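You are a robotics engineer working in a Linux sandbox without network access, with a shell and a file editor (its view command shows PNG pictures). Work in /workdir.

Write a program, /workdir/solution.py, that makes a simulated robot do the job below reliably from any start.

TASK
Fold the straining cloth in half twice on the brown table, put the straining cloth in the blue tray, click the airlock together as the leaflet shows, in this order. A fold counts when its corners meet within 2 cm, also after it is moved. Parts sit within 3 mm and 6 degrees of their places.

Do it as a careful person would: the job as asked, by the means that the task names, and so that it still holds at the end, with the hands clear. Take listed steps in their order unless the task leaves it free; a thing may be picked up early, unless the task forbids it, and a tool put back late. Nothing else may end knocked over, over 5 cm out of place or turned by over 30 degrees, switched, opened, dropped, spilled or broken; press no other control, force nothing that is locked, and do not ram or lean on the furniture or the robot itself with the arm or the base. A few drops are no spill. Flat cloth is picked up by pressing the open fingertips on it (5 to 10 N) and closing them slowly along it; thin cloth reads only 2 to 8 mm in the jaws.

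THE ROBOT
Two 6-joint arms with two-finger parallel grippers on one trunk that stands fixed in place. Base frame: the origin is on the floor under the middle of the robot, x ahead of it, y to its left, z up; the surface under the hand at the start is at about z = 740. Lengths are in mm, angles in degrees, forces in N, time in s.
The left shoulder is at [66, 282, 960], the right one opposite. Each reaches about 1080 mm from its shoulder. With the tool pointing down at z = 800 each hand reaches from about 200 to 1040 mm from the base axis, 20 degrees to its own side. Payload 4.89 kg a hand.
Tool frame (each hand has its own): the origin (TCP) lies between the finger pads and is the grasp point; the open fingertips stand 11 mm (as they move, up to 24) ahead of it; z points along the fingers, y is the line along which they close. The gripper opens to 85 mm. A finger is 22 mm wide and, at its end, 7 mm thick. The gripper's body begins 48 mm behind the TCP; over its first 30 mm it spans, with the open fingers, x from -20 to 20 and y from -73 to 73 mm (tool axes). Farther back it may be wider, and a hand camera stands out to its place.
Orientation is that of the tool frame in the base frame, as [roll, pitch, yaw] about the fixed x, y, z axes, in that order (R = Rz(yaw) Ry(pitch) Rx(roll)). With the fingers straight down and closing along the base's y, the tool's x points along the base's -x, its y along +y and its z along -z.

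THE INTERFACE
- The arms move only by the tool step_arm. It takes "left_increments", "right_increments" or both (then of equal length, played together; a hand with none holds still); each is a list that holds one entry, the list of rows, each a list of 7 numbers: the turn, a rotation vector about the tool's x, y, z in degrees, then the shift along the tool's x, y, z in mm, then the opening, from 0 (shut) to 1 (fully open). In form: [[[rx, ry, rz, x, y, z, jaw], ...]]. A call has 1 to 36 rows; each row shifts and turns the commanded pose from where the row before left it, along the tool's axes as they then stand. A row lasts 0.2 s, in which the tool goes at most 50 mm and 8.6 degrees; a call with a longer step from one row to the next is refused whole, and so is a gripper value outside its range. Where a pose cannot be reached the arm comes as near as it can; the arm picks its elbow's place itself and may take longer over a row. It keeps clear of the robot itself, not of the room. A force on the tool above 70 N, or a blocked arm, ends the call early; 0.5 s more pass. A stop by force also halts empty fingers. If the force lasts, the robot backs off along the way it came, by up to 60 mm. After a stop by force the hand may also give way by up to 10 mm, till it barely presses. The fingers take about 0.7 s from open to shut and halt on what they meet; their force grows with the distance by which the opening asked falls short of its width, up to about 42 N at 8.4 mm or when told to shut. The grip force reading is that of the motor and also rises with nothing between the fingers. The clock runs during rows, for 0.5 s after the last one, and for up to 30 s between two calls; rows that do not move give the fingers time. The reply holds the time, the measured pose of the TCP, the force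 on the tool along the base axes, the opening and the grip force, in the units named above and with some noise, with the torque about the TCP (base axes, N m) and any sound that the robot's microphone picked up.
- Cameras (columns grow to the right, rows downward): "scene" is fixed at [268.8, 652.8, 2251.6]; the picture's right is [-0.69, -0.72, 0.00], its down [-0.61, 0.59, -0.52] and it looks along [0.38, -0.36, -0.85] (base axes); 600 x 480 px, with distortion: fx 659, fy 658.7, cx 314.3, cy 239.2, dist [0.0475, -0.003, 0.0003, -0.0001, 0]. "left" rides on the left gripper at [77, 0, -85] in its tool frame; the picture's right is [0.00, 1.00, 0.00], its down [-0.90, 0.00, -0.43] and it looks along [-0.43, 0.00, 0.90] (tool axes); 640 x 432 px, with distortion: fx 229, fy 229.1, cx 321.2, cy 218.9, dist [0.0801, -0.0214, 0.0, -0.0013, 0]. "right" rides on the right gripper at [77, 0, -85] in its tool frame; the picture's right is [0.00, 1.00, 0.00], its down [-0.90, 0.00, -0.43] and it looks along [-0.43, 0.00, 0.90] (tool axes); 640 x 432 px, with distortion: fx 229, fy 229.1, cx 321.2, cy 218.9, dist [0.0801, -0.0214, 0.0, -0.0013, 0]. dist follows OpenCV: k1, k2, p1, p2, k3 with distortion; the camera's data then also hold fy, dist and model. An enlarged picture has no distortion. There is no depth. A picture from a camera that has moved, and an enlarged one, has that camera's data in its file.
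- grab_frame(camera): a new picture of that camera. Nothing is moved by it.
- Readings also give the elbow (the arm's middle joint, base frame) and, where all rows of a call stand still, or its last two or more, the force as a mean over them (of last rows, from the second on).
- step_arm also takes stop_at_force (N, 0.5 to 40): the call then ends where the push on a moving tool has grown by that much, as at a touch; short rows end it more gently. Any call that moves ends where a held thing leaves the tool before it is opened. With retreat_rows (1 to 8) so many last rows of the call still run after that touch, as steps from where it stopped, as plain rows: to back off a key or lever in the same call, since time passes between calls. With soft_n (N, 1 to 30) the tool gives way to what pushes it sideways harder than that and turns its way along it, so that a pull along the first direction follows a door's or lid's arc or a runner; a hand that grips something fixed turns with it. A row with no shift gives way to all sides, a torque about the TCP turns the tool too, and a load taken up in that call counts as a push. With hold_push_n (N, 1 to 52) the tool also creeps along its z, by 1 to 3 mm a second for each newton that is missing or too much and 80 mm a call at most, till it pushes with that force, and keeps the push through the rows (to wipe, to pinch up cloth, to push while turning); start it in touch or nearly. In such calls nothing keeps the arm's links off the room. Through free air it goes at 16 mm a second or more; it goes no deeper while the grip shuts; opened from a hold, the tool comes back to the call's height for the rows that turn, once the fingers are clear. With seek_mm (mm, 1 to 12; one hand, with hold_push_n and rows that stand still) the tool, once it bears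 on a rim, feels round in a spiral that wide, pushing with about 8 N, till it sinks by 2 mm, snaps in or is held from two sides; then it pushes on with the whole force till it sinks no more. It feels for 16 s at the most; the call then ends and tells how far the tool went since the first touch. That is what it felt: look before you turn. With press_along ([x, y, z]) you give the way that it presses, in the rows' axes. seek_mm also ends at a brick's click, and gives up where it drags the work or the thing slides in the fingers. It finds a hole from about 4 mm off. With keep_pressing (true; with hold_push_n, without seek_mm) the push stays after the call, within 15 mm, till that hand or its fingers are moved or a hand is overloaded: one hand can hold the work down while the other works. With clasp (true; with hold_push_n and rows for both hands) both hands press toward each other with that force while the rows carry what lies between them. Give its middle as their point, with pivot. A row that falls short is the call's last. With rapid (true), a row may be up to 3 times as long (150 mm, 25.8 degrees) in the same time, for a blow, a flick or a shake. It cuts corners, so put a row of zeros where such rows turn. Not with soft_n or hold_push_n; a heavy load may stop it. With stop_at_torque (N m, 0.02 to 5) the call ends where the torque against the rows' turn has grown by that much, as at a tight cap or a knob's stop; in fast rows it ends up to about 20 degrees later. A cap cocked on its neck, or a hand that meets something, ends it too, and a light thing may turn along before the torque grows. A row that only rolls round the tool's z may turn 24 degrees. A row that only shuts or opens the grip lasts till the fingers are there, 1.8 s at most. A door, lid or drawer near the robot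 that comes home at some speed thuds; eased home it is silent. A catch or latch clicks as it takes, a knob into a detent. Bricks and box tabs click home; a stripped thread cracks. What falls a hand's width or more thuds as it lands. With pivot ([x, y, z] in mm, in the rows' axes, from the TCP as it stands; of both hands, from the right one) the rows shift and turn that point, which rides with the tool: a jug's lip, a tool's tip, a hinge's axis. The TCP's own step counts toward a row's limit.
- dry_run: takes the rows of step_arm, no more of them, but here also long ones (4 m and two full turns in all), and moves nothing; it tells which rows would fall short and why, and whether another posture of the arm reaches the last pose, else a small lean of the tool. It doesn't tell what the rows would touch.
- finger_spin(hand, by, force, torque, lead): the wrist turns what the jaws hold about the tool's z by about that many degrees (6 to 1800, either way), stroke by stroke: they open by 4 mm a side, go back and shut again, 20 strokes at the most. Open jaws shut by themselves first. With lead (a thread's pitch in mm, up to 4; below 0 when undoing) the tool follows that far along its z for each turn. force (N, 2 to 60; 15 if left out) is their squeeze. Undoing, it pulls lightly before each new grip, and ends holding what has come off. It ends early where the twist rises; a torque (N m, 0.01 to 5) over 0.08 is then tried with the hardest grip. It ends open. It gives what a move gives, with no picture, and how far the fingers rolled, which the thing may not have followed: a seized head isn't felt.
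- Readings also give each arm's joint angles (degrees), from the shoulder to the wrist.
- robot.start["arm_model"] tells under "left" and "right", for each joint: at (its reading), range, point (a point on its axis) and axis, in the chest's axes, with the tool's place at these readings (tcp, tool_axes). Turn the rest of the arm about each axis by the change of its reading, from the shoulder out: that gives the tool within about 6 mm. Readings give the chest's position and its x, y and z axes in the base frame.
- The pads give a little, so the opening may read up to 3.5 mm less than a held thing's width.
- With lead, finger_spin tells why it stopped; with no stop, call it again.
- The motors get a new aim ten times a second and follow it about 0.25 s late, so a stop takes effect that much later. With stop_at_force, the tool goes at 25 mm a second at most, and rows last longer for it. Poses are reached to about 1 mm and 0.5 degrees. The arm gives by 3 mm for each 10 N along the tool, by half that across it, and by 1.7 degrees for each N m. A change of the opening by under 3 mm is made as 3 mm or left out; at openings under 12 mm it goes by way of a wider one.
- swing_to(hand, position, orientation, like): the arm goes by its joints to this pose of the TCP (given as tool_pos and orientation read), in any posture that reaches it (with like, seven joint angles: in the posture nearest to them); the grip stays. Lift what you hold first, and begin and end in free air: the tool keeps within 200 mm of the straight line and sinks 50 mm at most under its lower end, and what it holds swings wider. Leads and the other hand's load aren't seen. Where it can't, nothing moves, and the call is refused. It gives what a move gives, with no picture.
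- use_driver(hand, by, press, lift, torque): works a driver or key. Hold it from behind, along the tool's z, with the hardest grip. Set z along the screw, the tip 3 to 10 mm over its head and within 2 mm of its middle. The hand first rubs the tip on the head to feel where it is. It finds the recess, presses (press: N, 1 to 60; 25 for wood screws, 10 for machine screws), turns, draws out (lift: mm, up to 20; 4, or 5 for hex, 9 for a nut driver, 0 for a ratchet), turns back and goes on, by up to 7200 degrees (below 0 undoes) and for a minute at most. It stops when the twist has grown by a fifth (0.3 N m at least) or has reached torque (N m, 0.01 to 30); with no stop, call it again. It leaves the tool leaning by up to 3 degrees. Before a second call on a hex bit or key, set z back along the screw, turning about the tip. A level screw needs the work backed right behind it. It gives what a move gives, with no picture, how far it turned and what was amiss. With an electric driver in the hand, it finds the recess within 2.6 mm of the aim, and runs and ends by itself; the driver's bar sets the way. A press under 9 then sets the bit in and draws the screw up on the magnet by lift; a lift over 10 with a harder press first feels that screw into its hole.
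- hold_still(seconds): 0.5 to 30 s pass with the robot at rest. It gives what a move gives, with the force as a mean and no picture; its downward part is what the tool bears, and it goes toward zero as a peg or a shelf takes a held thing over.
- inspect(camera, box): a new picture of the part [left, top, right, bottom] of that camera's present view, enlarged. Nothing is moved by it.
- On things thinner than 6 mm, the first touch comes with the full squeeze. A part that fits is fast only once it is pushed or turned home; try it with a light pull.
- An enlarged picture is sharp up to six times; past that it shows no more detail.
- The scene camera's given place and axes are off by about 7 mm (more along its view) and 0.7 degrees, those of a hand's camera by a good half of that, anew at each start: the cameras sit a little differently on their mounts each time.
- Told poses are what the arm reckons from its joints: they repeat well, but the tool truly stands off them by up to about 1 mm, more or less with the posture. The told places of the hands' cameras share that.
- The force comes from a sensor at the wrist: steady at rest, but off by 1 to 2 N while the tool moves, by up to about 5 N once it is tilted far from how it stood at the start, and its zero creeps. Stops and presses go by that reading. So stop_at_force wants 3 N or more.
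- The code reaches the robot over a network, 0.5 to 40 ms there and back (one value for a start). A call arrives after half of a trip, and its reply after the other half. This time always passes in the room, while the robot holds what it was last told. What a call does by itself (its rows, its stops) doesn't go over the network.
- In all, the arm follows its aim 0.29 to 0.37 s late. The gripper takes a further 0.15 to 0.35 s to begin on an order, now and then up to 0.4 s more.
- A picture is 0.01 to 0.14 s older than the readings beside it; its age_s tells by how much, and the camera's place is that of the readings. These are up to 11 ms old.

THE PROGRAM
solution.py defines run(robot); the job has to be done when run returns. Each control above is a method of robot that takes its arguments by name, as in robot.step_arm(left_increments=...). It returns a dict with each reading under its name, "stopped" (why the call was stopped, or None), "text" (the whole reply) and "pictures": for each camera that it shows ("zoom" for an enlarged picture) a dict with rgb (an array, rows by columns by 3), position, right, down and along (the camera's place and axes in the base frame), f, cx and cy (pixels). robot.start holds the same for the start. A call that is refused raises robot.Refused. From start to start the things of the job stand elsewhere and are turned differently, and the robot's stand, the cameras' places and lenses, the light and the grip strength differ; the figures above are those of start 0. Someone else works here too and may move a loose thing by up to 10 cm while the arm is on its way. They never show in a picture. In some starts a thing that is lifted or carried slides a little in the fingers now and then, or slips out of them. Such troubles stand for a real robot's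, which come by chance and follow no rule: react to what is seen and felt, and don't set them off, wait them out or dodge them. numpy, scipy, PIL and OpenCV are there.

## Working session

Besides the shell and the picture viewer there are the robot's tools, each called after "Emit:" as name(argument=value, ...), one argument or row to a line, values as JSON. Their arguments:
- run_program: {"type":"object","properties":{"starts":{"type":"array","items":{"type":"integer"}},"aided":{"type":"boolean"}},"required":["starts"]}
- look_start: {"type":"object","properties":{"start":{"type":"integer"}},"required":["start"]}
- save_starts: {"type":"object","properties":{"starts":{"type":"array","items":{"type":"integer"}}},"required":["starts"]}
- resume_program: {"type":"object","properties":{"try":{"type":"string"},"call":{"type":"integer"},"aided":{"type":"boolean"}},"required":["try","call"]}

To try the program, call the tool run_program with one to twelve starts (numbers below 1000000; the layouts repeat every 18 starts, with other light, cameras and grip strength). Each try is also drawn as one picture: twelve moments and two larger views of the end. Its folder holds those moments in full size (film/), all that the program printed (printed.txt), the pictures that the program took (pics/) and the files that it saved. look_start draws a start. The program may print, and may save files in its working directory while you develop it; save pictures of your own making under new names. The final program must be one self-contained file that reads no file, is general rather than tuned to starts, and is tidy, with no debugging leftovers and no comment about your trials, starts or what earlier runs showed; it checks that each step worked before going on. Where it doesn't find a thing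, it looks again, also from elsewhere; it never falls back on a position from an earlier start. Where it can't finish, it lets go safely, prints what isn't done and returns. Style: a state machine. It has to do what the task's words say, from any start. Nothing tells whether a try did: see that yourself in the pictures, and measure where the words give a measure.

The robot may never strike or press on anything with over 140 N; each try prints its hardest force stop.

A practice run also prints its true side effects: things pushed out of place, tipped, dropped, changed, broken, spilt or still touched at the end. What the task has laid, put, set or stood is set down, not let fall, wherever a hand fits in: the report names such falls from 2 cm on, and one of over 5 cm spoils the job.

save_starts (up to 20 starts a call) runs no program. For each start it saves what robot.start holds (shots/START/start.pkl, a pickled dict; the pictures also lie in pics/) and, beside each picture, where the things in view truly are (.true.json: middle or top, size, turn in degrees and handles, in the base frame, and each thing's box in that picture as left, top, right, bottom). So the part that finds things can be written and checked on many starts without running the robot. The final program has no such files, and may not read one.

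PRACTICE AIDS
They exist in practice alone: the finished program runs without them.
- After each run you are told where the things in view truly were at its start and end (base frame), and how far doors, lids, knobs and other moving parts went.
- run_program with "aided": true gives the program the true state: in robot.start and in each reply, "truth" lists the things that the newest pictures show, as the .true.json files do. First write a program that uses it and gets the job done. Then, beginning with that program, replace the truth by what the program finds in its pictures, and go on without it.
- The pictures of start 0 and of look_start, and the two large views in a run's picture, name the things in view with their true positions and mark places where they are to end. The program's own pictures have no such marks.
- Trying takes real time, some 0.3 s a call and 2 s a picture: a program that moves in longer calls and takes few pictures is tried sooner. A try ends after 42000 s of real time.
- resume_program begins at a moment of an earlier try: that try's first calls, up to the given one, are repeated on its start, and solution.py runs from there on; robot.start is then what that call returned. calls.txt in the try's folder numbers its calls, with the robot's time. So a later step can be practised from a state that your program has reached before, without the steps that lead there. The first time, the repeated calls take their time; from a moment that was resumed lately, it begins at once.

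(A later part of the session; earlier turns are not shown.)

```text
d3top [[792.0, 56.0, 741.0], [772.0, -219.0, 744.0], [689.0, -100.0, 741.0], [651.0, 86.0, 741.0]] 0.58 775.0
sides [276. 145. 190. 144.]

start 56: the program ran to its end; ended at 99 s after 44 calls; force stops 0; side effects: none; picture: runs/005_start56/film.png
truly, at the start (base frame, mm): straining cloth middle [805.0, -14.0, 760.0], its own corners [[813.0, 72.0, 741.0], [895.0, 36.0, 754.0], [722.0, -89.0, 741.0], [772.0, 51.0, 749.0]], 26% lying open; brown table top [918.0, -25.0, 740.0], turned -90.0 degrees; tray top [769.0, -320.0, 744.0], turned -83.0 degrees; starter jar middle [935.0, 277.0, 804.0], turned -71.0 degrees; airlock bell middle [957.0, -250.0, 756.0], turned 38.0 degrees; airlock chamber middle [742.0, 295.0, 781.0], turned -11.0 degrees; airlock cap middle [984.0, -310.0, 748.0], turned -1.0 degrees; drying block middle [742.0, 295.0, 752.0], turned -101.0 degrees; blue tray middle [769.0, -320.0, 751.0], turned -83.0 degrees
truly, at the end (base frame, mm): straining cloth middle [782.0, 9.0, 744.0], its own corners [[941.0, 177.0, 744.0], [637.0, 166.0, 741.0], [620.0, -155.0, 751.0], [940.0, -153.0, 742.0]], 85% lying open; brown table top [918.0, -25.0, 740.0], turned -90.0 degrees; tray top [769.0, -320.0, 744.0], turned -83.0 degrees; starter jar middle [935.0, 277.0, 804.0], turned -71.0 degrees; airlock chamber middle [742.0, 295.0, 781.0], turned -11.0 degrees; drying block middle [742.0, 295.0, 752.0], turned -101.0 degrees
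=3.8 g=37.2 r: [899.7, -131.1, 1125.0] F=[-1.4, 1.8, -0.2] w=2.4 g=4.3 stopped in row 13 (left hand): the force on the tool changed by as muc
span 292
d1 laid t=27.4 rt=503 l: [634.6, 156.3, 746.7] F=[1.0, -0.5, 3.2] w=3.8 g=37.1 r: [634.8, -124.5, 746.2] F=[-0.1, 0.6, 0.7] w=1.8 g=36.8 
d1top [[682.0, 204.0, 741.0], [618.0, 158.0, 769.0], [615.0, -123.0, 743.0], [807.0, -97.0, 741.0]] 0.46 785.0
sides [ 84. 282. 194. 326.]
grips {'left': (array([695., 190.]), -114.14263823736923), 'right': (array([ 807., -100.]), 136.90703741714518)}
d2 pinched t=46.5 rt=721 l: [685.8, 170.7, 741.4] F=[-0.2, -2.1, 5.5] w=2.8 g=8.6 r: [791.5, -85.8, 742.0] F=[0.2, 0.7, 6.7] w=0.0 g=29.9 
d2 raised t=47.8 rt=744 l: [685.4, 171.1, 768.3] F=[-0.9, -0.7, -0.9] w=2.4 g=6.3 r: [790.9, -86.1, 767.5] F=[0.1, 0.4, -0.9] w=0.0 g=30.4 
d2top [[687.0, 197.0, 751.0], [614.0, 158.0, 768.0], [628.0, -128.0, 744.0], [814.0, -93.0, 741.0]] 0.42 784.0
sides [ 84. 287. 189. 317.]
grips {'left': (array([685., 204.]), -102.44224176338216), 'right': (array([812., -97.]), 144.45228792130584)}
d3 pinched t=65.5 rt=918 l: [681.2, 181.6, 741.3] F=[1.9, -3.5, 7.0] w=2.1 g=37.5 r: [794.5, -83.0, 742.3] F=[-0.8, 2.9, 6.7] w=2.1 g=5.7 
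d3 raised t=66.8 rt=941 l: [679.7, 181.6, 767.9] F=[1.0, -2.6, -0.6] w=2.1 g=36.7 r: [793.5, -82.8, 767.4] F=[-0.7, 2.7, -0.3] w=2.1 g=5.7 
d3 taut t=70.6 rt=1006 l: [699.3, 158.6, 1089.7] F=[-0.2, -1.9, -0.2] w=2.1 g=36.4 r: [700.9, -126.9, 1090.8] F=[-0.3, 2.1, -0.2] w=2.1 g=5.6 stopped in row 3 (left hand): the force on the tool changed by as much
span 286
d3 laid t=74.9 rt=1063 l: [921.4, 152.0, 747.0] F=[-0.9, 0.2, -0.6] w=2.1 g=36.6 r: [920.2, -121.8, 746.1] F=[-0.9, 0.6, -0.2] w=2.1 g=5.9 
d3top [[944.0, 171.0, 743.0], [651.0, 169.0, 741.0], [622.0, -151.0, 741.0], [946.0, -147.0, 743.0]] 0.87 772.0
sides [293. 321. 324. 318.]
grips {'left': (array([644., 167.]), -66.16949630797798), 'right': (array([ 619., -149.]), 40.34002626394702)}
d4 pinched t=92.7 rt=1227 l: [651.9, 146.5, 741.4] F=[-0.5, -1.3, 6.6] w=0.7 g=1.5 r: [636.2, -133.1, 742.0] F=[-0.7, 1.3, 8.4] w=1.8 g=36.9 
d4 raised t=94.0 rt=1243 l: [651.3, 147.0, 767.8] F=[-0.6, -0.1, -0.4] w=0.3 g=0.1 r: [635.2, -133.5, 768.3] F=[-0.4, 0.1, -1.2] w=1.8 g=36.7 
d4top [[941.0, 177.0, 744.0], [637.0, 166.0, 741.0], [620.0, -155.0, 751.0], [940.0, -153.0, 742.0]] 0.85 772.0
sides [304. 322. 320. 330.]
grips {'left': (array([634., 166.]), -61.330456360836905), 'right': (array([ 622., -147.]), 36.525951429656665)}

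start 74: the program ran to its end; ended at 82 s after 35 calls; force stops 0; side effects: none; picture: runs/005_start74/film.png
truly, at the start (base frame, mm): straining cloth middle [805.0, -14.0, 760.0], its own corners [[813.0, 72.0, 741.0], [895.0, 36.0, 754.0], [722.0, -89.0, 741.0], [772.0, 51.0, 749.0]], 26% lying open; brown table top [918.0, -25.0, 740.0], turned -90.0 degrees; tray top [769.0, -320.0, 744.0], turned -83.0 degrees; starter jar middle [935.0, 277.0, 804.0], turned -71.0 degrees; airlock bell middle [957.0, -250.0, 756.0], turned 38.0 degrees; airlock chamber middle [742.0, 295.0, 781.0], turned -11.0 degrees; airlock cap middle [984.0, -310.0, 748.0], turned -1.0 degrees; drying block middle [742.0, 295.0, 752.0], turned -101.0 degrees
truly, at the end (base frame, mm): straining cloth middle [764.0, -14.0, 748.0], its own corners [[616.0, 125.0, 747.0], [665.0, -8.0, 746.0], [788.0, -50.0, 741.0], [936.0, 95.0, 741.0]], 56% lying open; brown table top [918.0, -25.0, 740.0], turned -90.0 degrees; tray top [769.0, -320.0, 744.0], turned -83.0 degrees; starter jar middle [935.0, 277.0, 804.0], turned -71.0 degrees; airlock bell middle [957.0, -250.0, 756.0], turned 38.0 degrees; airlock chamber middle [742.0, 295.0, 781.0], turned -11.0 degrees; airlock cap middle [984.0, -310.0, 748.0], turned -1.0 degrees; drying block middle [742.0, 295.0, 752.0], turned -101.0 degrees
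d0top [[813.0, 72.0, 741.0], [895.0, 36.0, 754.0], [722.0, -89.0, 741.0], [772.0, 51.0, 749.0]] 0.26 806.0
variant 4 28 40 1
d1 pinched t=12.0 rt=172 l: [767.5, 25.6, 742.1] F=[-1.1, 0.9, 7.6] w=1.5 g=43.5 r: [752.1, -121.1, 741.7] F=[0.6, 0.3, 6.9] w=1.5 g=43.4 
d1 raised t=13.4 rt=209 l: [767.1, 25.7, 769.2] F=[0.1, 0.5, -0.1] w=1.5 g=44.0 r: [751.5, -121.4, 767.7] F=[0.5, -0.4, -0.8] w=1.5 g=44.0 
d1 taut t=18.7 rt=316 l: [700.7, 116.5, 1124.2] F=[-0.1, 0.5, 0.0] w=1.5 g=43.7 r: [700.1, -85.9, 1124.8] F=[0.5, 0.7, -0.2] w=1.5 g=43.2 stopped in row 10 (right hand): the force on the tool changed by as mu
span 202
d1 laid t=23.6 rt=412 l: [919.8, 110.6, 745.9] F=[0.4, 0.3, 1.5] w=1.5 g=44.0 r: [919.3, -78.5, 746.0] F=[-0.7, -0.2, 2.6] w=1.5 g=44.0 
d1top [[702.0, 178.0, 744.0], [676.0, -62.0, 741.0], [880.0, -146.0, 751.0], [919.0, 133.0, 744.0]] 0.57 770.0
sides [241. 221. 282. 222.]
grips {'left': (array([704., 178.]), -55.36433283749389), 'right': (array([675., -65.]), 46.89028426715054)}
d2 pinched t=46.9 rt=752 l: [719.3, 152.8, 741.4] F=[0.7, -1.5, 5.9] w=2.1 g=7.8 r: [695.9, -44.4, 742.0] F=[0.1, 1.9, 7.7] w=0.0 g=35.3 
d2 raised t=48.2 rt=777 l: [719.0, 153.9, 768.2] F=[-0.2, 0.2, -0.8] w=2.1 g=8.5 r: [695.2, -45.3, 768.3] F=[0.1, 0.0, -0.6] w=0.0 g=35.4 
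d2top [[696.0, 176.0, 749.0], [672.0, -59.0, 741.0], [877.0, -147.0, 750.0], [905.0, 136.0, 743.0]] 0.56 771.0
sides [236. 223. 284. 213.]
grips {'left': (array([698., 179.]), -58.376189537044894), 'right': (array([672., -65.]), 43.09084756700362)}
d3 pinched t=64.5 rt=988 l: [713.5, 154.0, 741.1] F=[1.0, -3.4, 7.6] w=2.1 g=44.0 r: [693.8, -43.9, 742.2] F=[2.1, 3.3, 7.2] w=4.4 g=6.4 
d3 raised t=66.4 rt=1024 l: [713.1, 154.8, 767.6] F=[0.2, -2.4, -0.4] w=2.1 g=43.7 r: [693.1, -44.9, 769.1] F=[0.3, 1.9, -1.2] w=1.5 g=43.6 
d3 taut t=70.2 rt=1073 l: [900.8, 114.8, 1090.0] F=[1.7, -2.0, -0.4] w=2.1 g=44.1 r: [900.1, -84.4, 1089.2] F=[0.3, 2.1, -1.0] w=1.5 g=43.4 stopped in row 3 (right hand): the force on the tool changed by as muc
span 199
d3 laid t=74.4 rt=1127 l: [636.1, 109.5, 744.1] F=[0.7, 0.1, 0.6] w=2.1 g=43.6 r: [636.6, -77.9, 745.4] F=[1.4, -0.5, 2.2] w=1.5 g=43.4 
d3top [[616.0, 125.0, 747.0], [665.0, -8.0, 746.0], [788.0, -50.0, 741.0], [936.0, 95.0, 741.0]] 0.56 771.0
sides [142. 130. 207. 321.]

start 96: the program ran to its end; ended at 76 s after 32 calls; force stops 0; side effects: none; picture: runs/005_start96/film.png
truly, at the start (base frame, mm): straining cloth middle [805.0, -14.0, 760.0], its own corners [[813.0, 72.0, 741.0], [895.0, 36.0, 754.0], [722.0, -89.0, 741.0], [772.0, 51.0, 749.0]], 26% lying open; brown table top [918.0, -25.0, 740.0], turned -90.0 degrees; tray top [787.0, -336.0, 744.0], turned -88.0 degrees; starter jar middle [872.0, 275.0, 804.0], turned -109.0 degrees; airlock bell middle [1065.0, -206.0, 756.0], turned -4.0 degrees; airlock chamber middle [741.0, 232.0, 781.0], turned -19.0 degrees; airlock cap middle [949.0, -271.0, 748.0], turned -33.0 degrees; drying block middle [741.0, 232.0, 752.0], turned -109.0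 degrees; blue tray middle [787.0, -336.0, 751.0], turned -88.0 degrees
truly, at the end (base frame, mm): straining cloth middle [858.0, 17.0, 749.0], its own corners [[840.0, 185.0, 741.0], [921.0, 130.0, 747.0], [861.0, -141.0, 741.0], [678.0, -57.0, 741.0]], 51% lying open; brown table top [918.0, -25.0, 740.0], turned -90.0 degrees; tray top [787.0, -336.0, 744.0], turned -88.0 degrees; starter jar middle [872.0, 275.0, 804.0], turned -109.0 degrees; airlock bell middle [1065.0, -206.0, 756.0], turned -4.0 degrees; airlock chamber middle [741.0, 232.0, 781.0], turned -19.0 degrees; airlock cap middle [949.0, -271.0, 748.0], turned -33.0 degrees; drying block middle [741.0, 232.0, 752.0], turned -109.0 degrees
d0top [[813.0, 72.0, 741.0], [895.0, 36.0, 754.0], [722.0, -89.0, 741.0], [772.0, 51.0, 749.0]] 0.26 806.0
variant 5 28 40 1
d1 pinched t=16.7 rt=292 l: [873.7, 37.2, 743.3] F=[-0.4, 0.5, 6.4] w=4.4 g=8.7 r: [751.0, -123.1, 741.7] F=[0.6, 0.8, 5.9] w=2.0 g=6.2 
d1 raised t=18.0 rt=326 l: [873.2, 37.1, 768.5] F=[0.3, 0.0, -0.2] w=4.4 g=8.1 r: [751.2, -123.7, 768.1] F=[0.0, 0.5, 0.0] w=2.0 g=6.7 
d1 taut t=23.6 rt=466 l: [700.6, 120.9, 1124.4] F=[0.0, -0.8, -0.4] w=4.4 g=8.5 r: [700.3, -140.0, 1126.0] F=[0.0, 1.0, 0.1] w=2.0 g=6.3 stopped in row 11 (right hand): the force on the tool changed by as mu
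span 261
d1 laid t=28.5 rt=562 l: [919.1, 114.4, 746.1] F=[0.1, -0.5, -0.1] w=4.4 g=7.8 r: [919.6, -135.8, 744.5] F=[-0.2, -0.1, 1.1] w=2.0 g=5.9 
d1top [[868.0, 184.0, 741.0], [929.0, 129.0, 750.0], [865.0, -143.0, 741.0], [698.0, -93.0, 741.0]] 0.51 779.0
sides [ 83. 280. 174. 325.]
grips {'left': (array([791., 136.]), -48.31625730756924), 'right': (array([696., -86.]), 31.633953103620556)}
d2 pinched t=48.3 rt=777 l: [809.9, 115.3, 742.6] F=[1.1, -1.5, 7.3] w=3.1 g=6.9 r: [720.9, -70.5, 741.2] F=[0.3, 0.8, 7.3] w=1.7 g=0.9 
d2 raised t=50.3 rt=808 l: [809.2, 115.7, 768.5] F=[0.6, 0.1, -0.4] w=2.0 g=48.6 r: [720.0, -71.1, 767.8] F=[0.1, 0.2, -0.5] w=0.0 g=39.7 
d2top [[840.0, 181.0, 741.0], [921.0, 130.0, 747.0], [865.0, -143.0, 741.0], [685.0, -75.0, 741.0]] 0.51 782.0
sides [ 96. 279. 192. 299.]
grips {'left': (array([787., 152.]), -44.176485669370635), 'right': (array([685., -69.]), 23.014577402152987)}
d3 pinched t=68.6 rt=997 l: [807.6, 131.9, 742.6] F=[-0.2, -1.8, 7.1] w=2.4 g=7.7 r: [713.0, -57.8, 741.2] F=[0.9, 1.0, 7.7] w=1.7 g=3.0 
d3 raised t=69.8 rt=1018 l: [807.5, 132.9, 768.2] F=[0.2, 0.0, 0.1] w=2.4 g=7.2 r: [712.1, -58.0, 767.3] F=[0.3, 0.4, -0.1] w=0.0 g=35.5 stopped in row 3 (right hand): the held thing left the tool; the comma
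d3top [[840.0, 185.0, 741.0], [921.0, 130.0, 747.0], [861.0, -141.0, 741.0], [678.0, -57.0, 741.0]] 0.51 784.0
sides [ 98. 278. 201. 291.]

start 114: the program ran to its end; ended at 123 s after 50 calls; force stops 0; side effects: none; picture: runs/005_start114/film.png
truly, at the start (base frame, mm): straining cloth middle [805.0, -14.0, 760.0], its own corners [[813.0, 72.0, 741.0], [895.0, 36.0, 754.0], [722.0, -89.0, 741.0], [772.0, 51.0, 749.0]], 26% lying open; brown table top [918.0, -25.0, 740.0], turned -90.0 degrees; tray top [787.0, -336.0, 744.0], turned -88.0 degrees; starter jar middle [872.0, 275.0, 804.0], turned -109.0 degrees; airlock bell middle [1065.0, -206.0, 756.0], turned -4.0 degrees; airlock chamber middle [741.0, 232.0, 781.0], turned -19.0 degrees; airlock cap middle [949.0, -271.0, 748.0], turned -33.0 degrees; drying block middle [741.0, 232.0, 752.0], turned -109.0 degrees
truly, at the end (base frame, mm): straining cloth middle [797.0, -16.0, 743.0], its own corners [[922.0, 119.0, 754.0], [949.0, -158.0, 747.0], [627.0, -161.0, 741.0], [680.0, 126.0, 741.0]], 82% lying open; brown table top [918.0, -25.0, 740.0], turned -90.0 degrees; tray top [787.0, -336.0, 744.0], turned -88.0 degrees; starter jar middle [872.0, 275.0, 804.0], turned -109.0 degrees; airlock bell middle [1065.0, -206.0, 756.0], turned -4.0 degrees; airlock chamber middle [741.0, 232.0, 781.0], turned -19.0 degrees; airlock cap middle [949.0, -271.0, 748.0], turned -33.0 degrees; drying block middle [741.0, 232.0, 752.0], turned -109.0 degrees
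132.0, 767.0] F=[0.1, 0.4, -0.9] w=2.3 g=8.2 r: [864.1, -60.1, 767.6] F=[0.1, -0.3, 0.0] w=1.7 g=51.2 
d2 taut t=54.1 rt=933 l: [700.8, 120.4, 1090.9] F=[-0.4, -1.0, 0.4] w=2.3 g=8.2 r: [701.0, -140.1, 1090.7] F=[0.1, 2.5, 0.4] w=1.7 g=50.8 stopped in row 12 (left hand): the force on the tool changed by as muc
span 261
d2 laid t=58.4 rt=1002 l: [919.4, 114.5, 745.3] F=[-0.8, -0.4, 0.5] w=2.3 g=7.5 r: [920.1, -136.7, 746.9] F=[-0.1, 1.0, 1.4] w=1.7 g=50.9 
d2top [[923.0, 119.0, 753.0], [959.0, -161.0, 749.0], [730.0, -168.0, 741.0], [732.0, 124.0, 741.0]] 0.67 783.0
sides [282. 229. 292. 191.]
grips {'left': (array([699., 149.]), -60.16776925579445), 'right': (array([ 709., -159.]), 66.96518742283193)}
d3 pinched t=78.0 rt=1227 l: [714.8, 123.8, 742.5] F=[-0.7, -0.7, 7.3] w=3.1 g=6.1 r: [720.2, -133.6, 742.1] F=[-1.6, 0.2, 6.9] w=4.0 g=18.6 
d3 raised t=79.3 rt=1247 l: [714.5, 124.3, 770.1] F=[-0.6, -0.5, -1.3] w=3.1 g=6.5 r: [719.3, -133.9, 768.5] F=[0.0, 0.7, -0.1] w=4.0 g=17.1 
d3 taut t=83.4 rt=1310 l: [899.5, 125.3, 1089.7] F=[-1.0, -2.2, 0.1] w=3.1 g=5.5 r: [899.2, -145.8, 1090.6] F=[0.2, 1.8, 0.3] w=4.0 g=17.8 stopped in row 5 (left hand): the force on the tool changed by as much
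span 271
d3 laid t=87.5 rt=1370 l: [635.6, 120.2, 745.4] F=[0.4, -0.1, 2.4] w=3.1 g=5.2 r: [635.8, -140.2, 744.4] F=[0.7, 0.8, 0.9] w=4.0 g=17.6 
d3top [[826.0, 127.0, 741.0], [866.0, -105.0, 783.0], [621.0, -169.0, 741.0], [644.0, 106.0, 750.0]] 0.58 783.0
sides [239. 257. 276. 183.]
grips {'left': (array([852., 138.]), -134.0454237835018), 'right': (array([ 868., -114.]), 142.49081628619547)}
d4 pinched t=105.5 rt=1547 l: [833.4, 117.6, 741.3] F=[-0.6, -1.4, 6.8] w=2.3 g=10.9 r: [847.7, -96.8, 743.7] F=[0.6, 1.3, 7.1] w=2.3 g=11.3 
d4 raised t=106.8 rt=1567 l: [832.6, 118.7, 767.6] F=[-0.2, -0.1, -0.1] w=2.3 g=11.1 r: [846.8, -96.8, 768.8] F=[0.0, 1.1, 0.1] w=2.1 g=10.7 
d4 taut t=111.4 rt=1627 l: [701.5, 117.9, 1090.1] F=[-1.3, -0.1, 0.1] w=2.3 g=11.3 r: [700.8, -137.3, 1090.7] F=[-0.2, 1.0, 0.2] w=2.1 g=10.9 stopped in row 8 (left hand): the force on the tool changed by as much
span 255
d4 laid t=115.6 rt=1683 l: [920.9, 110.4, 746.9] F=[-1.3, 0.1, 1.7] w=2.3 g=10.6 r: [920.3, -129.7, 746.3] F=[-0.2, 0.0, 0.2] w=2.1 g=10.8 
d4top [[922.0, 119.0, 754.0], [949.0, -158.0, 747.0], [627.0, -161.0, 741.0], [680.0, 126.0, 741.0]] 0.82 762.0
sides [278. 322. 292. 242.]
grips {'left': (array([689., 158.]), -63.97859350431535), 'right': (array([ 627., -156.]), 41.20267831570428)}

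start 128: the program ran to its end; ended at 95 s after 35 calls; force stops 0; side effects: none; picture: runs/005_start128/film.png
truly, at the start (base frame, mm): straining cloth middle [805.0, -14.0, 760.0], its own corners [[813.0, 72.0, 741.0], [895.0, 36.0, 754.0], [722.0, -89.0, 741.0], [772.0, 51.0, 749.0]], 26% lying open; brown table top [918.0, -25.0, 740.0], turned -90.0 degrees; tray top [769.0, -320.0, 744.0], turned -83.0 degrees; starter jar middle [935.0, 277.0, 804.0], turned -71.0 degrees; airlock bell middle [957.0, -250.0, 756.0], turned 38.0 degrees; airlock chamber middle [742.0, 295.0, 781.0], turned -11.0 degrees; airlock cap middle [984.0, -310.0, 748.0], turned -1.0 degrees; blue tray middle [769.0, -320.0, 751.0], turned -83.0 degrees; drying block middle [742.0, 295.0, 752.0], turned -101.0 degrees
truly, at the end (base frame, mm): straining cloth middle [797.0, 19.0, 745.0], its own corners [[916.0, 171.0, 752.0], [638.0, 32.0, 751.0], [643.0, -121.0, 741.0], [940.0, -109.0, 745.0]], 63% lying open; brown table top [918.0, -25.0, 740.0], turned -90.0 degrees; tray top [769.0, -320.0, 744.0], turned -83.0 degrees; starter jar middle [935.0, 277.0, 804.0], turned -71.0 degrees; airlock bell middle [957.0, -250.0, 756.0], turned 38.0 degrees; airlock chamber middle [742.0, 295.0, 781.0], turned -11.0 degrees; airlock cap middle [984.0, -310.0, 748.0], turned -1.0 degrees; drying block middle [742.0, 295.0, 752.0], turned -101.0 degrees
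d0top [[813.0, 72.0, 741.0], [895.0, 36.0, 754.0], [722.0, -89.0, 741.0], [772.0, 51.0, 749.0]] 0.26 806.0
variant 7 28 40 -1
d1 pinched t=16.0 rt=282 l: [873.8, 36.0, 742.3] F=[-0.9, 1.4, 7.7] w=4.4 g=36.7 r: [750.5, -121.1, 741.9] F=[0.7, 0.6, 6.1] w=2.0 g=5.8 
d1 raised t=17.4 rt=322 l: [873.6, 36.0, 768.9] F=[0.2, 0.3, 0.3] w=4.4 g=36.2 r: [749.8, -121.5, 768.3] F=[0.2, 0.1, -0.7] w=2.0 g=5.4 
d1 taut t=22.8 rt=465 l: [900.4, 142.3, 1123.9] F=[-0.7, -0.9, -0.1] w=4.0 g=36.9 r: [899.4, -111.4, 1125.4] F=[0.1, 0.4, -0.2] w=2.0 g=6.0 stopped in row 10 (left hand): the force on the tool changed by as muc
span 254
d1 laid t=27.2 rt=558 l: [635.4, 135.8, 747.0] F=[0.1, -0.1, 4.2] w=4.0 g=36.3 r: [633.9, -105.2, 746.8] F=[0.5, 0.0, 2.0] w=2.0 g=5.6 
d1top [[692.0, 180.0, 770.0], [646.0, 154.0, 745.0], [675.0, -105.0, 742.0], [816.0, -55.0, 741.0]] 0.42 783.0
sides [ 58. 261. 150. 267.]
grips {'left': (array([724., 184.]), -118.7502939116567), 'right': (array([820., -57.]), 150.18774085266816)}
d2 pinched t=49.6 rt=823 l: [712.1, 158.9, 741.5] F=[0.3, -2.2, 6.6] w=2.8 g=6.6 r: [798.4, -42.6, 741.3] F=[-1.4, -0.3, 7.3] w=1.6 g=1.6 
d2 raised t=51.7 rt=857 l: [712.1, 159.5, 767.7] F=[0.7, -0.1, -0.2] w=2.8 g=5.7 r: [798.0, -42.9, 767.2] F=[0.3, 0.1, -0.1] w=0.0 g=29.8 
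d2top [[688.0, 191.0, 759.0], [651.0, 156.0, 749.0], [690.0, -103.0, 742.0], [826.0, -41.0, 741.0]] 0.4 785.0
sides [ 52. 262. 149. 271.]
grips {'left': (array([733., 170.]), -136.6832303317149), 'right': (array([829., -44.]), 159.00639375209167)}
d3 pinched t=76.3 rt=1091 l: [712.0, 150.3, 741.6] F=[2.1, -4.0, 6.1] w=3.6 g=6.9 r: [802.0, -30.7, 741.6] F=[-1.6, 3.8, 6.8] w=2.4 g=6.2 
d3 raised t=77.6 rt=1114 l: [711.0, 150.6, 767.6] F=[1.9, -2.7, -0.2] w=2.8 g=4.2 r: [801.6, -31.2, 765.9] F=[-1.5, 3.5, -0.3] w=2.4 g=5.3 
d3 taut t=82.2 rt=1182 l: [700.8, 116.3, 1089.7] F=[0.0, -0.5, -0.1] w=2.4 g=36.6 r: [700.3, -85.9, 1091.2] F=[-0.3, 0.0, -0.1] w=2.0 g=3.4 stopped in row 3 (left hand): the force on the tool changed by as much
span 202
d3 laid t=86.6 rt=1241 l: [920.6, 111.4, 746.7] F=[0.6, 0.1, 0.8] w=2.4 g=37.1 r: [918.8, -80.1, 745.9] F=[-0.6, 0.3, 1.7] w=2.0 g=4.3 
d3top [[916.0, 171.0, 752.0], [638.0, 32.0, 751.0], [643.0, -121.0, 741.0], [940.0, -109.0, 745.0]] 0.63 768.0
sides [311. 153. 297. 281.]

start 146: the program ran to its end; ended at 91 s after 35 calls; force stops 0; side effects: none; picture: runs/005_start146/film.png
truly, at the start (base frame, mm): straining cloth middle [805.0, -14.0, 760.0], its own corners [[813.0, 72.0, 741.0], [895.0, 36.0, 754.0], [722.0, -89.0, 741.0], [772.0, 51.0, 749.0]], 26% lying open; tray top [769.0, -320.0, 744.0], turned -83.0 degrees; starter jar middle [935.0, 277.0, 804.0], turned -71.0 degrees; airlock bell middle [957.0, -250.0, 756.0], turned 38.0 degrees; airlock chamber middle [742.0, 295.0, 781.0], turned -11.0 degrees; airlock cap middle [984.0, -310.0, 748.0], turned -1.0 degrees; blue tray middle [769.0, -320.0, 751.0], turned -83.0 degrees; drying block middle [742.0, 295.0, 752.0], turned -101.0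 degrees
truly, at the end (base frame, mm): straining cloth middle [746.0, -9.0, 742.0], its own corners [[605.0, 177.0, 749.0], [635.0, -138.0, 747.0], [876.0, -190.0, 761.0], [929.0, 125.0, 741.0]], 90% lying open; brown table top [918.0, -25.0, 740.0], turned -90.0 degrees; tray top [769.0, -320.0, 744.0], turned -83.0 degrees; starter jar middle [932.0, 285.0, 804.0], turned -72.0 degrees; airlock bell middle [957.0, -250.0, 756.0], turned 38.0 degrees; airlock chamber middle [742.0, 295.0, 781.0], turned -11.0 degrees; airlock cap middle [984.0, -310.0, 748.0], turned -1.0 degrees; drying block middle [742.0, 295.0, 752.0], turned -101.0 degrees
d0top [[813.0, 72.0, 741.0], [895.0, 36.0, 754.0], [722.0, -89.0, 741.0], [772.0, 51.0, 749.0]] 0.26 806.0
variant 8 34 48 1
d1 pinched t=16.1 rt=307 l: [767.0, 19.2, 742.7] F=[-1.0, -0.1, 7.6] w=4.3 g=8.2 r: [754.0, -117.2, 741.9] F=[-1.8, 0.5, 7.3] w=3.5 g=5.6 
d1 raised t=18.0 rt=363 l: [766.3, 19.8, 767.8] F=[-0.9, 0.2, -1.7] w=3.5 g=5.1 r: [753.2, -118.0, 768.3] F=[0.2, 0.2, -0.4] w=2.0 g=41.0 
d1 taut t=23.4 rt=489 l: [699.1, 109.8, 1125.0] F=[0.3, 0.3, -1.0] w=3.5 g=4.5 r: [700.7, -80.2, 1124.8] F=[-0.2, 0.0, -0.3] w=2.0 g=40.9 stopped in row 10 (right hand): the force on the tool changed by as mu
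span 190
d1 laid t=28.4 rt=605 l: [919.9, 105.1, 746.0] F=[-1.1, 0.5, 3.1] w=3.5 g=4.9 r: [920.8, -72.5, 746.2] F=[-0.8, -0.4, 0.6] w=2.0 g=41.0 
d1top [[909.0, 227.0, 766.0], [769.0, 8.0, 741.0], [853.0, -81.0, 751.0], [919.0, 118.0, 743.0]] 0.48 799.0
sides [261. 123. 210. 112.]
grips {'left': (array([915., 236.]), -58.282525588538995), 'right': (array([747., -37.]), 34.85121511388565)}
d2 pinched t=47.9 rt=865 l: [931.4, 207.9, 755.3] F=[1.1, -2.9, 6.9] w=1.7 g=40.7 r: [775.9, -18.5, 741.6] F=[-0.4, 0.8, 6.8] w=2.3 g=3.9 
d2 raised t=50.8 rt=918 l: [932.5, 208.8, 781.5] F=[-0.1, -1.9, -1.7] w=1.7 g=40.6 r: [775.6, -19.0, 767.3] F=[0.4, 0.3, -1.0] w=1.7 g=40.4 
d2 taut t=56.0 rt=1004 l: [898.7, 161.7, 1090.0] F=[-1.2, -1.6, -1.9] w=1.7 g=41.1 r: [900.1, -129.4, 1091.1] F=[-0.2, 2.0, -2.4] w=1.7 g=41.2 stopped in row 5 (right hand): the force on the tool changed by as muc
span 291
d2 laid t=60.1 rt=1057 l: [634.6, 155.0, 746.9] F=[-0.2, -1.2, 0.3] w=1.7 g=40.9 r: [634.4, -126.6, 745.1] F=[0.2, -0.1, 0.9] w=1.7 g=41.1 
d2top [[610.0, 172.0, 749.0], [637.0, -137.0, 741.0], [875.0, -192.0, 741.0], [915.0, 134.0, 741.0]] 0.89 762.0
sides [310. 244. 328. 307.]
grips {'left': (array([917., 132.]), -144.422307721948), 'right': (array([ 876., -192.]), 133.1423554472856)}
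d3 pinched t=81.4 rt=1231 l: [891.8, 111.4, 741.8] F=[-2.2, 0.9, 7.6] w=1.7 g=1.0 r: [853.8, -164.9, 741.6] F=[0.1, 1.1, 6.0] w=2.3 g=4.4 
d3 raised t=84.3 rt=1262 l: [891.3, 111.7, 767.1] F=[-0.8, -0.3, -0.8] w=0.0 g=33.6 r: [853.6, -163.9, 766.5] F=[-0.3, 0.3, 0.0] w=2.3 g=4.6 
d3top [[605.0, 177.0, 749.0], [635.0, -138.0, 747.0], [876.0, -190.0, 761.0], [929.0, 125.0, 741.0]] 0.9 761.0
sides [316. 247. 320. 328.]

start 168: the program ran to its end; ended at 124 s after 47 calls; force stops 0; side effects: none; picture: runs/005_start168/film.png
truly, at the start (base frame, mm): straining cloth middle [805.0, -14.0, 760.0], its own corners [[813.0, 72.0, 741.0], [895.0, 36.0, 754.0], [722.0, -89.0, 741.0], [772.0, 51.0, 749.0]], 26% lying open; brown table top [918.0, -25.0, 740.0], turned -90.0 degrees; tray top [787.0, -336.0, 744.0], turned -88.0 degrees; starter jar middle [872.0, 275.0, 804.0], turned -109.0 degrees; airlock bell middle [1065.0, -206.0, 756.0], turned -4.0 degrees; airlock chamber middle [741.0, 232.0, 781.0], turned -19.0 degrees; airlock cap middle [949.0, -271.0, 748.0], turned -33.0 degrees; blue tray middle [787.0, -336.0, 751.0], turned -88.0 degrees; drying block middle [741.0, 232.0, 752.0], turned -109.0 degrees
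truly, at the end (base frame, mm): straining cloth middle [778.0, 86.0, 752.0], its own corners [[673.0, 105.0, 741.0], [912.0, 148.0, 743.0], [796.0, 115.0, 741.0], [580.0, 45.0, 739.0]], 34% lying open; brown table top [918.0, -25.0, 740.0], turned -90.0 degrees; tray top [787.0, -336.0, 744.0], turned -88.0 degrees; starter jar middle [872.0, 275.0, 804.0], turned -109.0 degrees; airlock bell middle [1065.0, -206.0, 756.0], turned -4.0 degrees; airlock chamber middle [741.0, 232.0, 781.0], turned -19.0 degrees; airlock cap middle [949.0, -271.0, 748.0], turned -33.0 degrees; drying block middle [741.0, 232.0, 752.0], turned -109.0 degrees
5.0, -143.0, 741.0], [705.0, -122.0, 741.0]] 0.53 784.0
sides [107. 296. 181. 262.]
grips {'left': (array([800., 140.]), -52.1530754636657), 'right': (array([ 706., -125.]), 39.2956408985591)}
d2 pinched t=52.6 rt=936 l: [820.9, 112.4, 742.1] F=[0.4, -1.8, 7.2] w=2.2 g=46.8 r: [733.2, -103.7, 741.2] F=[1.3, 0.9, 5.9] w=0.0 g=1.1 
d2 raised t=53.9 rt=957 l: [820.4, 113.2, 768.0] F=[0.1, 0.1, -0.2] w=1.4 g=46.3 r: [733.0, -103.7, 768.3] F=[-0.4, 0.5, -0.6] w=0.0 g=0.0 
d2top [[783.0, 123.0, 741.0], [921.0, 154.0, 744.0], [884.0, -143.0, 741.0], [696.0, -115.0, 741.0]] 0.53 783.0
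sides [141. 299. 190. 253.]
grips {'left': (array([786., 150.]), -58.579164732302495), 'right': (array([ 698., -119.]), 32.58194861623429)}
d3 pinched t=77.8 rt=1197 l: [803.2, 118.5, 741.9] F=[-1.6, -4.4, 7.7] w=2.9 g=5.1 r: [727.5, -98.3, 741.0] F=[1.1, 4.1, 7.2] w=2.2 g=12.6 
d3 raised t=79.7 rt=1226 l: [802.5, 118.3, 767.6] F=[-1.9, -4.7, -0.1] w=2.2 g=47.0 r: [727.0, -98.3, 766.4] F=[2.0, 5.0, -0.7] w=2.2 g=12.3 
d3 taut t=83.4 rt=1279 l: [900.1, 102.4, 1090.7] F=[0.7, -2.4, 0.4] w=2.2 g=46.6 r: [900.7, -124.7, 1089.9] F=[-0.8, 2.1, 0.1] w=2.2 g=11.8 stopped in row 3 (left hand): the force on the tool changed by as much
span 227
d3 laid t=87.5 rt=1332 l: [635.9, 98.4, 745.0] F=[0.3, 0.2, 0.1] w=2.2 g=46.8 r: [637.6, -119.1, 744.4] F=[0.8, 0.1, 0.4] w=2.2 g=11.3 
d3top [[598.0, 106.0, 742.0], [845.0, 146.0, 742.0], [886.0, -138.0, 741.0], [605.0, -153.0, 741.0]] 0.65 777.0
sides [250. 287. 281. 259.]
grips {'left': (array([893., 117.]), -143.87233581252846), 'right': (array([ 885., -142.]), 131.1926440289845)}
d4 pinched t=106.1 rt=1500 l: [864.8, 97.6, 741.4] F=[0.1, -1.2, 6.6] w=3.2 g=4.6 r: [864.1, -116.0, 742.0] F=[-1.0, 0.1, 7.2] w=1.1 g=3.8 
d4 raised t=108.0 rt=1525 l: [864.4, 97.7, 766.6] F=[0.2, 0.4, 0.0] w=2.2 g=46.7 r: [863.8, -115.4, 767.6] F=[0.3, -0.1, -0.6] w=1.1 g=3.7 
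d4 taut t=112.0 rt=1579 l: [700.0, 111.4, 1090.3] F=[0.4, -0.1, -0.5] w=2.2 g=46.8 r: [701.6, -131.7, 1090.6] F=[0.0, 0.5, 0.1] w=0.0 g=0.0 stopped in row 5 (right hand): the held thing left the tool; the comma
span 243
d4 laid t=116.2 rt=1637 l: [919.3, 109.3, 746.6] F=[-0.3, 0.1, 1.3] w=2.2 g=46.8 r: [920.5, -130.6, 745.5] F=[0.2, 0.8, -0.1] w=0.0 g=0.0 
d4top [[673.0, 105.0, 741.0], [912.0, 148.0, 743.0], [796.0, 115.0, 741.0], [580.0, 45.0, 739.0]] 0.34 787.0
sides [243. 121. 227. 111.]
grips {'left': (array([628.,  97.]), -43.71463144465472), 'right': (array([605.,  25.]), 27.123056372781626)}

start 186: the program ran to its end; ended at 98 s after 38 calls; force stops 0; side effects: none; picture: runs/005_start186/film.png
truly, at the start (base frame, mm): straining cloth middle [805.0, -14.0, 760.0], its own corners [[813.0, 72.0, 741.0], [895.0, 36.0, 754.0], [722.0, -89.0, 741.0], [772.0, 51.0, 749.0]], 26% lying open; brown table top [918.0, -25.0, 740.0], turned -90.0 degrees; tray top [787.0, -336.0, 744.0], turned -88.0 degrees; starter jar middle [872.0, 275.0, 804.0], turned -109.0 degrees; airlock bell middle [1065.0, -206.0, 756.0], turned -4.0 degrees; airlock chamber middle [741.0, 232.0, 781.0], turned -19.0 degrees; airlock cap middle [949.0, -271.0, 748.0], turned -33.0 degrees; drying block middle [741.0, 232.0, 752.0], turned -109.0 degrees; blue tray middle [787.0, -336.0, 751.0], turned -88.0 degrees
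truly, at the end (base frame, mm): straining cloth middle [724.0, -7.0, 747.0], its own corners [[798.0, 112.0, 741.0], [908.0, -116.0, 753.0], [695.0, -96.0, 741.0], [589.0, 97.0, 742.0]], 66% lying open; brown table top [918.0, -25.0, 740.0], turned -90.0 degrees; tray top [787.0, -336.0, 744.0], turned -88.0 degrees; starter jar middle [872.0, 275.0, 804.0], turned -109.0 degrees; airlock bell middle [1065.0, -206.0, 756.0], turned -4.0 degrees; airlock chamber middle [741.0, 232.0, 781.0], turned -19.0 degrees; airlock cap middle [949.0, -271.0, 748.0], turned -33.0 degrees; drying block middle [741.0, 232.0, 752.0], turned -109.0 degrees
3, 86.3, 1126.0] F=[-0.3, -1.7, 0.3] w=3.1 g=7.8 r: [900.3, -106.3, 1124.1] F=[1.2, 1.9, 0.6] w=2.1 g=41.8 stopped in row 10 (right hand): the force on the tool changed by as mu
span 193
d1 laid t=28.6 rt=615 l: [636.2, 80.5, 745.1] F=[0.4, -0.4, 1.8] w=3.6 g=9.1 r: [637.5, -102.0, 744.7] F=[-0.1, -0.3, 0.5] w=2.1 g=41.7 
d1top [[680.0, 129.0, 741.0], [891.0, 4.0, 745.0], [668.0, -180.0, 741.0], [595.0, 101.0, 752.0]] 0.58 797.0
sides [245. 289. 291.  90.]
grips {'left': (array([813., 104.]), -135.69417544796502), 'right': (array([878., -11.]), 143.90524819396103)}
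d2 pinched t=53.6 rt=935 l: [790.2, 79.5, 741.5] F=[-1.8, 1.2, 6.2] w=2.1 g=8.0 r: [850.7, 9.2, 741.2] F=[1.9, 0.1, 7.2] w=2.1 g=16.7 
d2 raised t=54.9 rt=960 l: [789.2, 79.5, 767.6] F=[-2.8, 2.5, 0.1] w=2.1 g=8.0 r: [849.9, 9.0, 766.7] F=[2.3, -2.2, -0.1] w=2.1 g=16.4 
['left hand out of reach, approached as far as the arm can: row 2 (row 2: the arm would meet the other arm; short by 28.0 mm and 2.0 degrees)']
d2 taut t=57.1 rt=1004 l: [784.8, 68.7, 801.5] F=[-0.6, -0.5, 0.4] w=2.1 g=7.8 r: [818.1, -10.5, 825.2] F=[0.7, 0.9, 0.5] w=2.1 g=17.0 stopped in row 3 (left hand): the force on the tool changed by as much
span 89
['left hand out of reach, approached as far as the arm can: row 4 (row 4: the arm would meet the other arm; short by 4.0 mm and 0.0 degrees)']
d2 laid t=58.6 rt=1032 l: [710.7, 54.3, 905.0] F=[-6.7, 9.4, -4.0] w=2.1 g=7.6 r: [731.0, -27.6, 924.6] F=[6.2, -9.6, 3.5] w=2.1 g=16.4 
d2top [[741.0, 47.0, 741.0], [779.0, -54.0, 756.0], [703.0, -164.0, 741.0], [608.0, 102.0, 755.0]] 0.34 814.0
sides [109. 135. 283. 145.]
grips {'left': (array([610., 108.]), -55.38612734102291), 'right': (array([ 632., -123.]), 31.689470618077024)}
d3 pinched t=80.8 rt=1252 l: [629.7, 79.7, 741.5] F=[-0.5, -1.2, 6.3] w=2.9 g=5.4 r: [661.3, -107.0, 741.2] F=[0.6, 1.3, 6.4] w=2.1 g=5.2 
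d3 raised t=82.1 rt=1273 l: [629.2, 80.2, 768.3] F=[0.1, 0.3, 0.4] w=2.9 g=4.9 r: [660.1, -107.4, 767.6] F=[-0.3, 0.9, 0.1] w=2.1 g=4.4 
d3 taut t=87.2 rt=1344 l: [899.5, 108.5, 1090.3] F=[-0.6, 0.4, 0.1] w=2.1 g=39.6 r: [899.8, -127.1, 1090.3] F=[0.6, -0.3, 0.2] w=2.1 g=4.9 stopped in row 9 (left hand): the force on the tool changed by as much
span 236
d3 laid t=91.3 rt=1396 l: [635.6, 101.2, 746.0] F=[1.1, 0.0, 1.5] w=2.1 g=41.7 r: [635.4, -123.7, 744.9] F=[0.3, 0.3, 1.0] w=2.1 g=4.8 
d3top [[798.0, 112.0, 741.0], [908.0, -116.0, 753.0], [695.0, -96.0, 741.0], [589.0, 97.0, 742.0]] 0.66 777.0
sides [253. 214. 220. 210.]

start 200: the program ran to its end; ended at 95 s after 38 calls; force stops 0; side effects: none; picture: runs/005_start200/film.png
truly, at the start (base frame, mm): straining cloth middle [805.0, -14.0, 760.0], its own corners [[813.0, 72.0, 741.0], [895.0, 36.0, 754.0], [722.0, -89.0, 741.0], [772.0, 51.0, 749.0]], 26% lying open; brown table top [918.0, -25.0, 740.0], turned -90.0 degrees; tray top [769.0, -320.0, 744.0], turned -83.0 degrees; starter jar middle [935.0, 277.0, 804.0], turned -71.0 degrees; airlock bell middle [957.0, -250.0, 756.0], turned 38.0 degrees; airlock chamber middle [742.0, 295.0, 781.0], turned -11.0 degrees; airlock cap middle [984.0, -310.0, 748.0], turned -1.0 degrees; drying block middle [742.0, 295.0, 752.0], turned -101.0 degrees
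truly, at the end (base frame, mm): straining cloth middle [761.0, 32.0, 745.0], its own corners [[875.0, 187.0, 743.0], [606.0, 158.0, 763.0], [605.0, -132.0, 741.0], [929.0, -121.0, 741.0]], 84% lying open; brown table top [918.0, -25.0, 740.0], turned -90.0 degrees; tray top [769.0, -320.0, 744.0], turned -83.0 degrees; starter jar middle [935.0, 277.0, 804.0], turned -71.0 degrees; airlock bell middle [957.0, -250.0, 756.0], turned 38.0 degrees; airlock chamber middle [742.0, 295.0, 781.0], turned -11.0 degrees; airlock cap middle [984.0, -310.0, 748.0], turned -1.0 degrees; drying block middle [742.0, 295.0, 752.0], turned -101.0 degrees
, 0.5, 8.0] w=6.5 g=21.9 r: [755.7, -116.8, 742.0] F=[-1.1, -1.3, 6.4] w=2.7 g=3.9 
d1 raised t=17.2 rt=341 l: [868.4, 34.6, 768.0] F=[0.5, -0.1, 0.2] w=4.4 g=37.6 r: [755.2, -117.1, 768.1] F=[-0.1, -0.4, -0.6] w=2.0 g=37.5 
d1 taut t=22.6 rt=480 l: [900.0, 139.8, 1125.2] F=[0.4, -2.0, -2.4] w=4.4 g=37.6 r: [899.7, -110.9, 1126.0] F=[0.4, 2.6, -0.8] w=2.0 g=37.9 stopped in row 11 (left hand): the force on the tool changed by as muc
span 251
d1 laid t=26.9 rt=582 l: [636.6, 133.7, 746.3] F=[1.3, -2.0, 5.2] w=4.4 g=38.2 r: [636.4, -104.6, 744.0] F=[0.2, -0.2, 2.7] w=2.0 g=37.9 
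d1top [[666.0, 198.0, 756.0], [660.0, 152.0, 771.0], [684.0, -103.0, 742.0], [821.0, -76.0, 741.0]] 0.45 790.0
sides [ 49. 258. 140. 315.]
grips {'left': (array([733., 153.]), -136.30409994309426), 'right': (array([822., -85.]), 148.36604689637946)}
d2 pinched t=48.0 rt=836 l: [708.6, 129.9, 740.8] F=[0.6, -1.0, 6.9] w=2.0 g=4.2 r: [795.0, -66.2, 741.3] F=[-0.1, 1.4, 6.9] w=2.4 g=4.4 
d2 raised t=50.0 rt=872 l: [707.6, 129.8, 767.7] F=[0.1, -1.7, -0.2] w=2.0 g=4.2 r: [794.4, -66.2, 767.0] F=[-0.8, 0.5, -0.4] w=1.5 g=37.4 
d2 taut t=53.7 rt=933 l: [699.5, 123.6, 1089.9] F=[0.0, -3.0, -0.7] w=2.0 g=4.4 r: [699.6, -92.8, 1089.8] F=[0.0, 1.9, -0.6] w=1.5 g=37.6 stopped in row 4 (right hand): the force on the tool changed by as muc
span 216
d2 laid t=58.1 rt=998 l: [919.5, 120.2, 744.8] F=[-0.2, -1.7, 0.7] w=2.0 g=4.4 r: [921.0, -87.9, 746.0] F=[0.1, 0.2, -0.4] w=1.5 g=37.7 
d2top [[935.0, 194.0, 744.0], [660.0, 149.0, 769.0], [624.0, -94.0, 741.0], [953.0, -113.0, 741.0]] 0.78 769.0
sides [280. 247. 330. 308.]
grips {'left': (array([659., 154.]), -27.745738506165797), 'right': (array([ 629., -102.]), 44.04542378350181)}
d3 pinched t=78.0 rt=1187 l: [689.1, 138.4, 741.2] F=[1.3, -0.7, 5.7] w=2.7 g=4.2 r: [655.4, -77.5, 741.3] F=[-2.2, -0.3, 8.0] w=2.4 g=5.5 
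d3 raised t=79.9 rt=1212 l: [688.8, 138.5, 767.6] F=[-0.2, -0.6, -0.9] w=2.0 g=37.8 r: [654.7, -77.7, 768.1] F=[-0.1, -0.5, -0.4] w=2.4 g=5.5 
d3 taut t=84.9 rt=1276 l: [899.7, 146.7, 1090.4] F=[-0.3, -1.9, -2.3] w=2.0 g=37.7 r: [899.2, -116.7, 1090.1] F=[1.1, 2.8, -0.8] w=2.4 g=5.3 stopped in row 9 (left hand): the force on the tool changed by as much
span 263
d3 laid t=88.9 rt=1326 l: [635.4, 140.6, 744.7] F=[-0.1, -0.7, 0.4] w=2.0 g=38.3 r: [635.9, -110.4, 745.1] F=[0.6, -0.5, 0.0] w=2.4 g=5.4 
d3top [[875.0, 187.0, 743.0], [606.0, 158.0, 763.0], [605.0, -132.0, 741.0], [929.0, -121.0, 741.0]] 0.84 772.0
sides [271. 291. 324. 313.]
```

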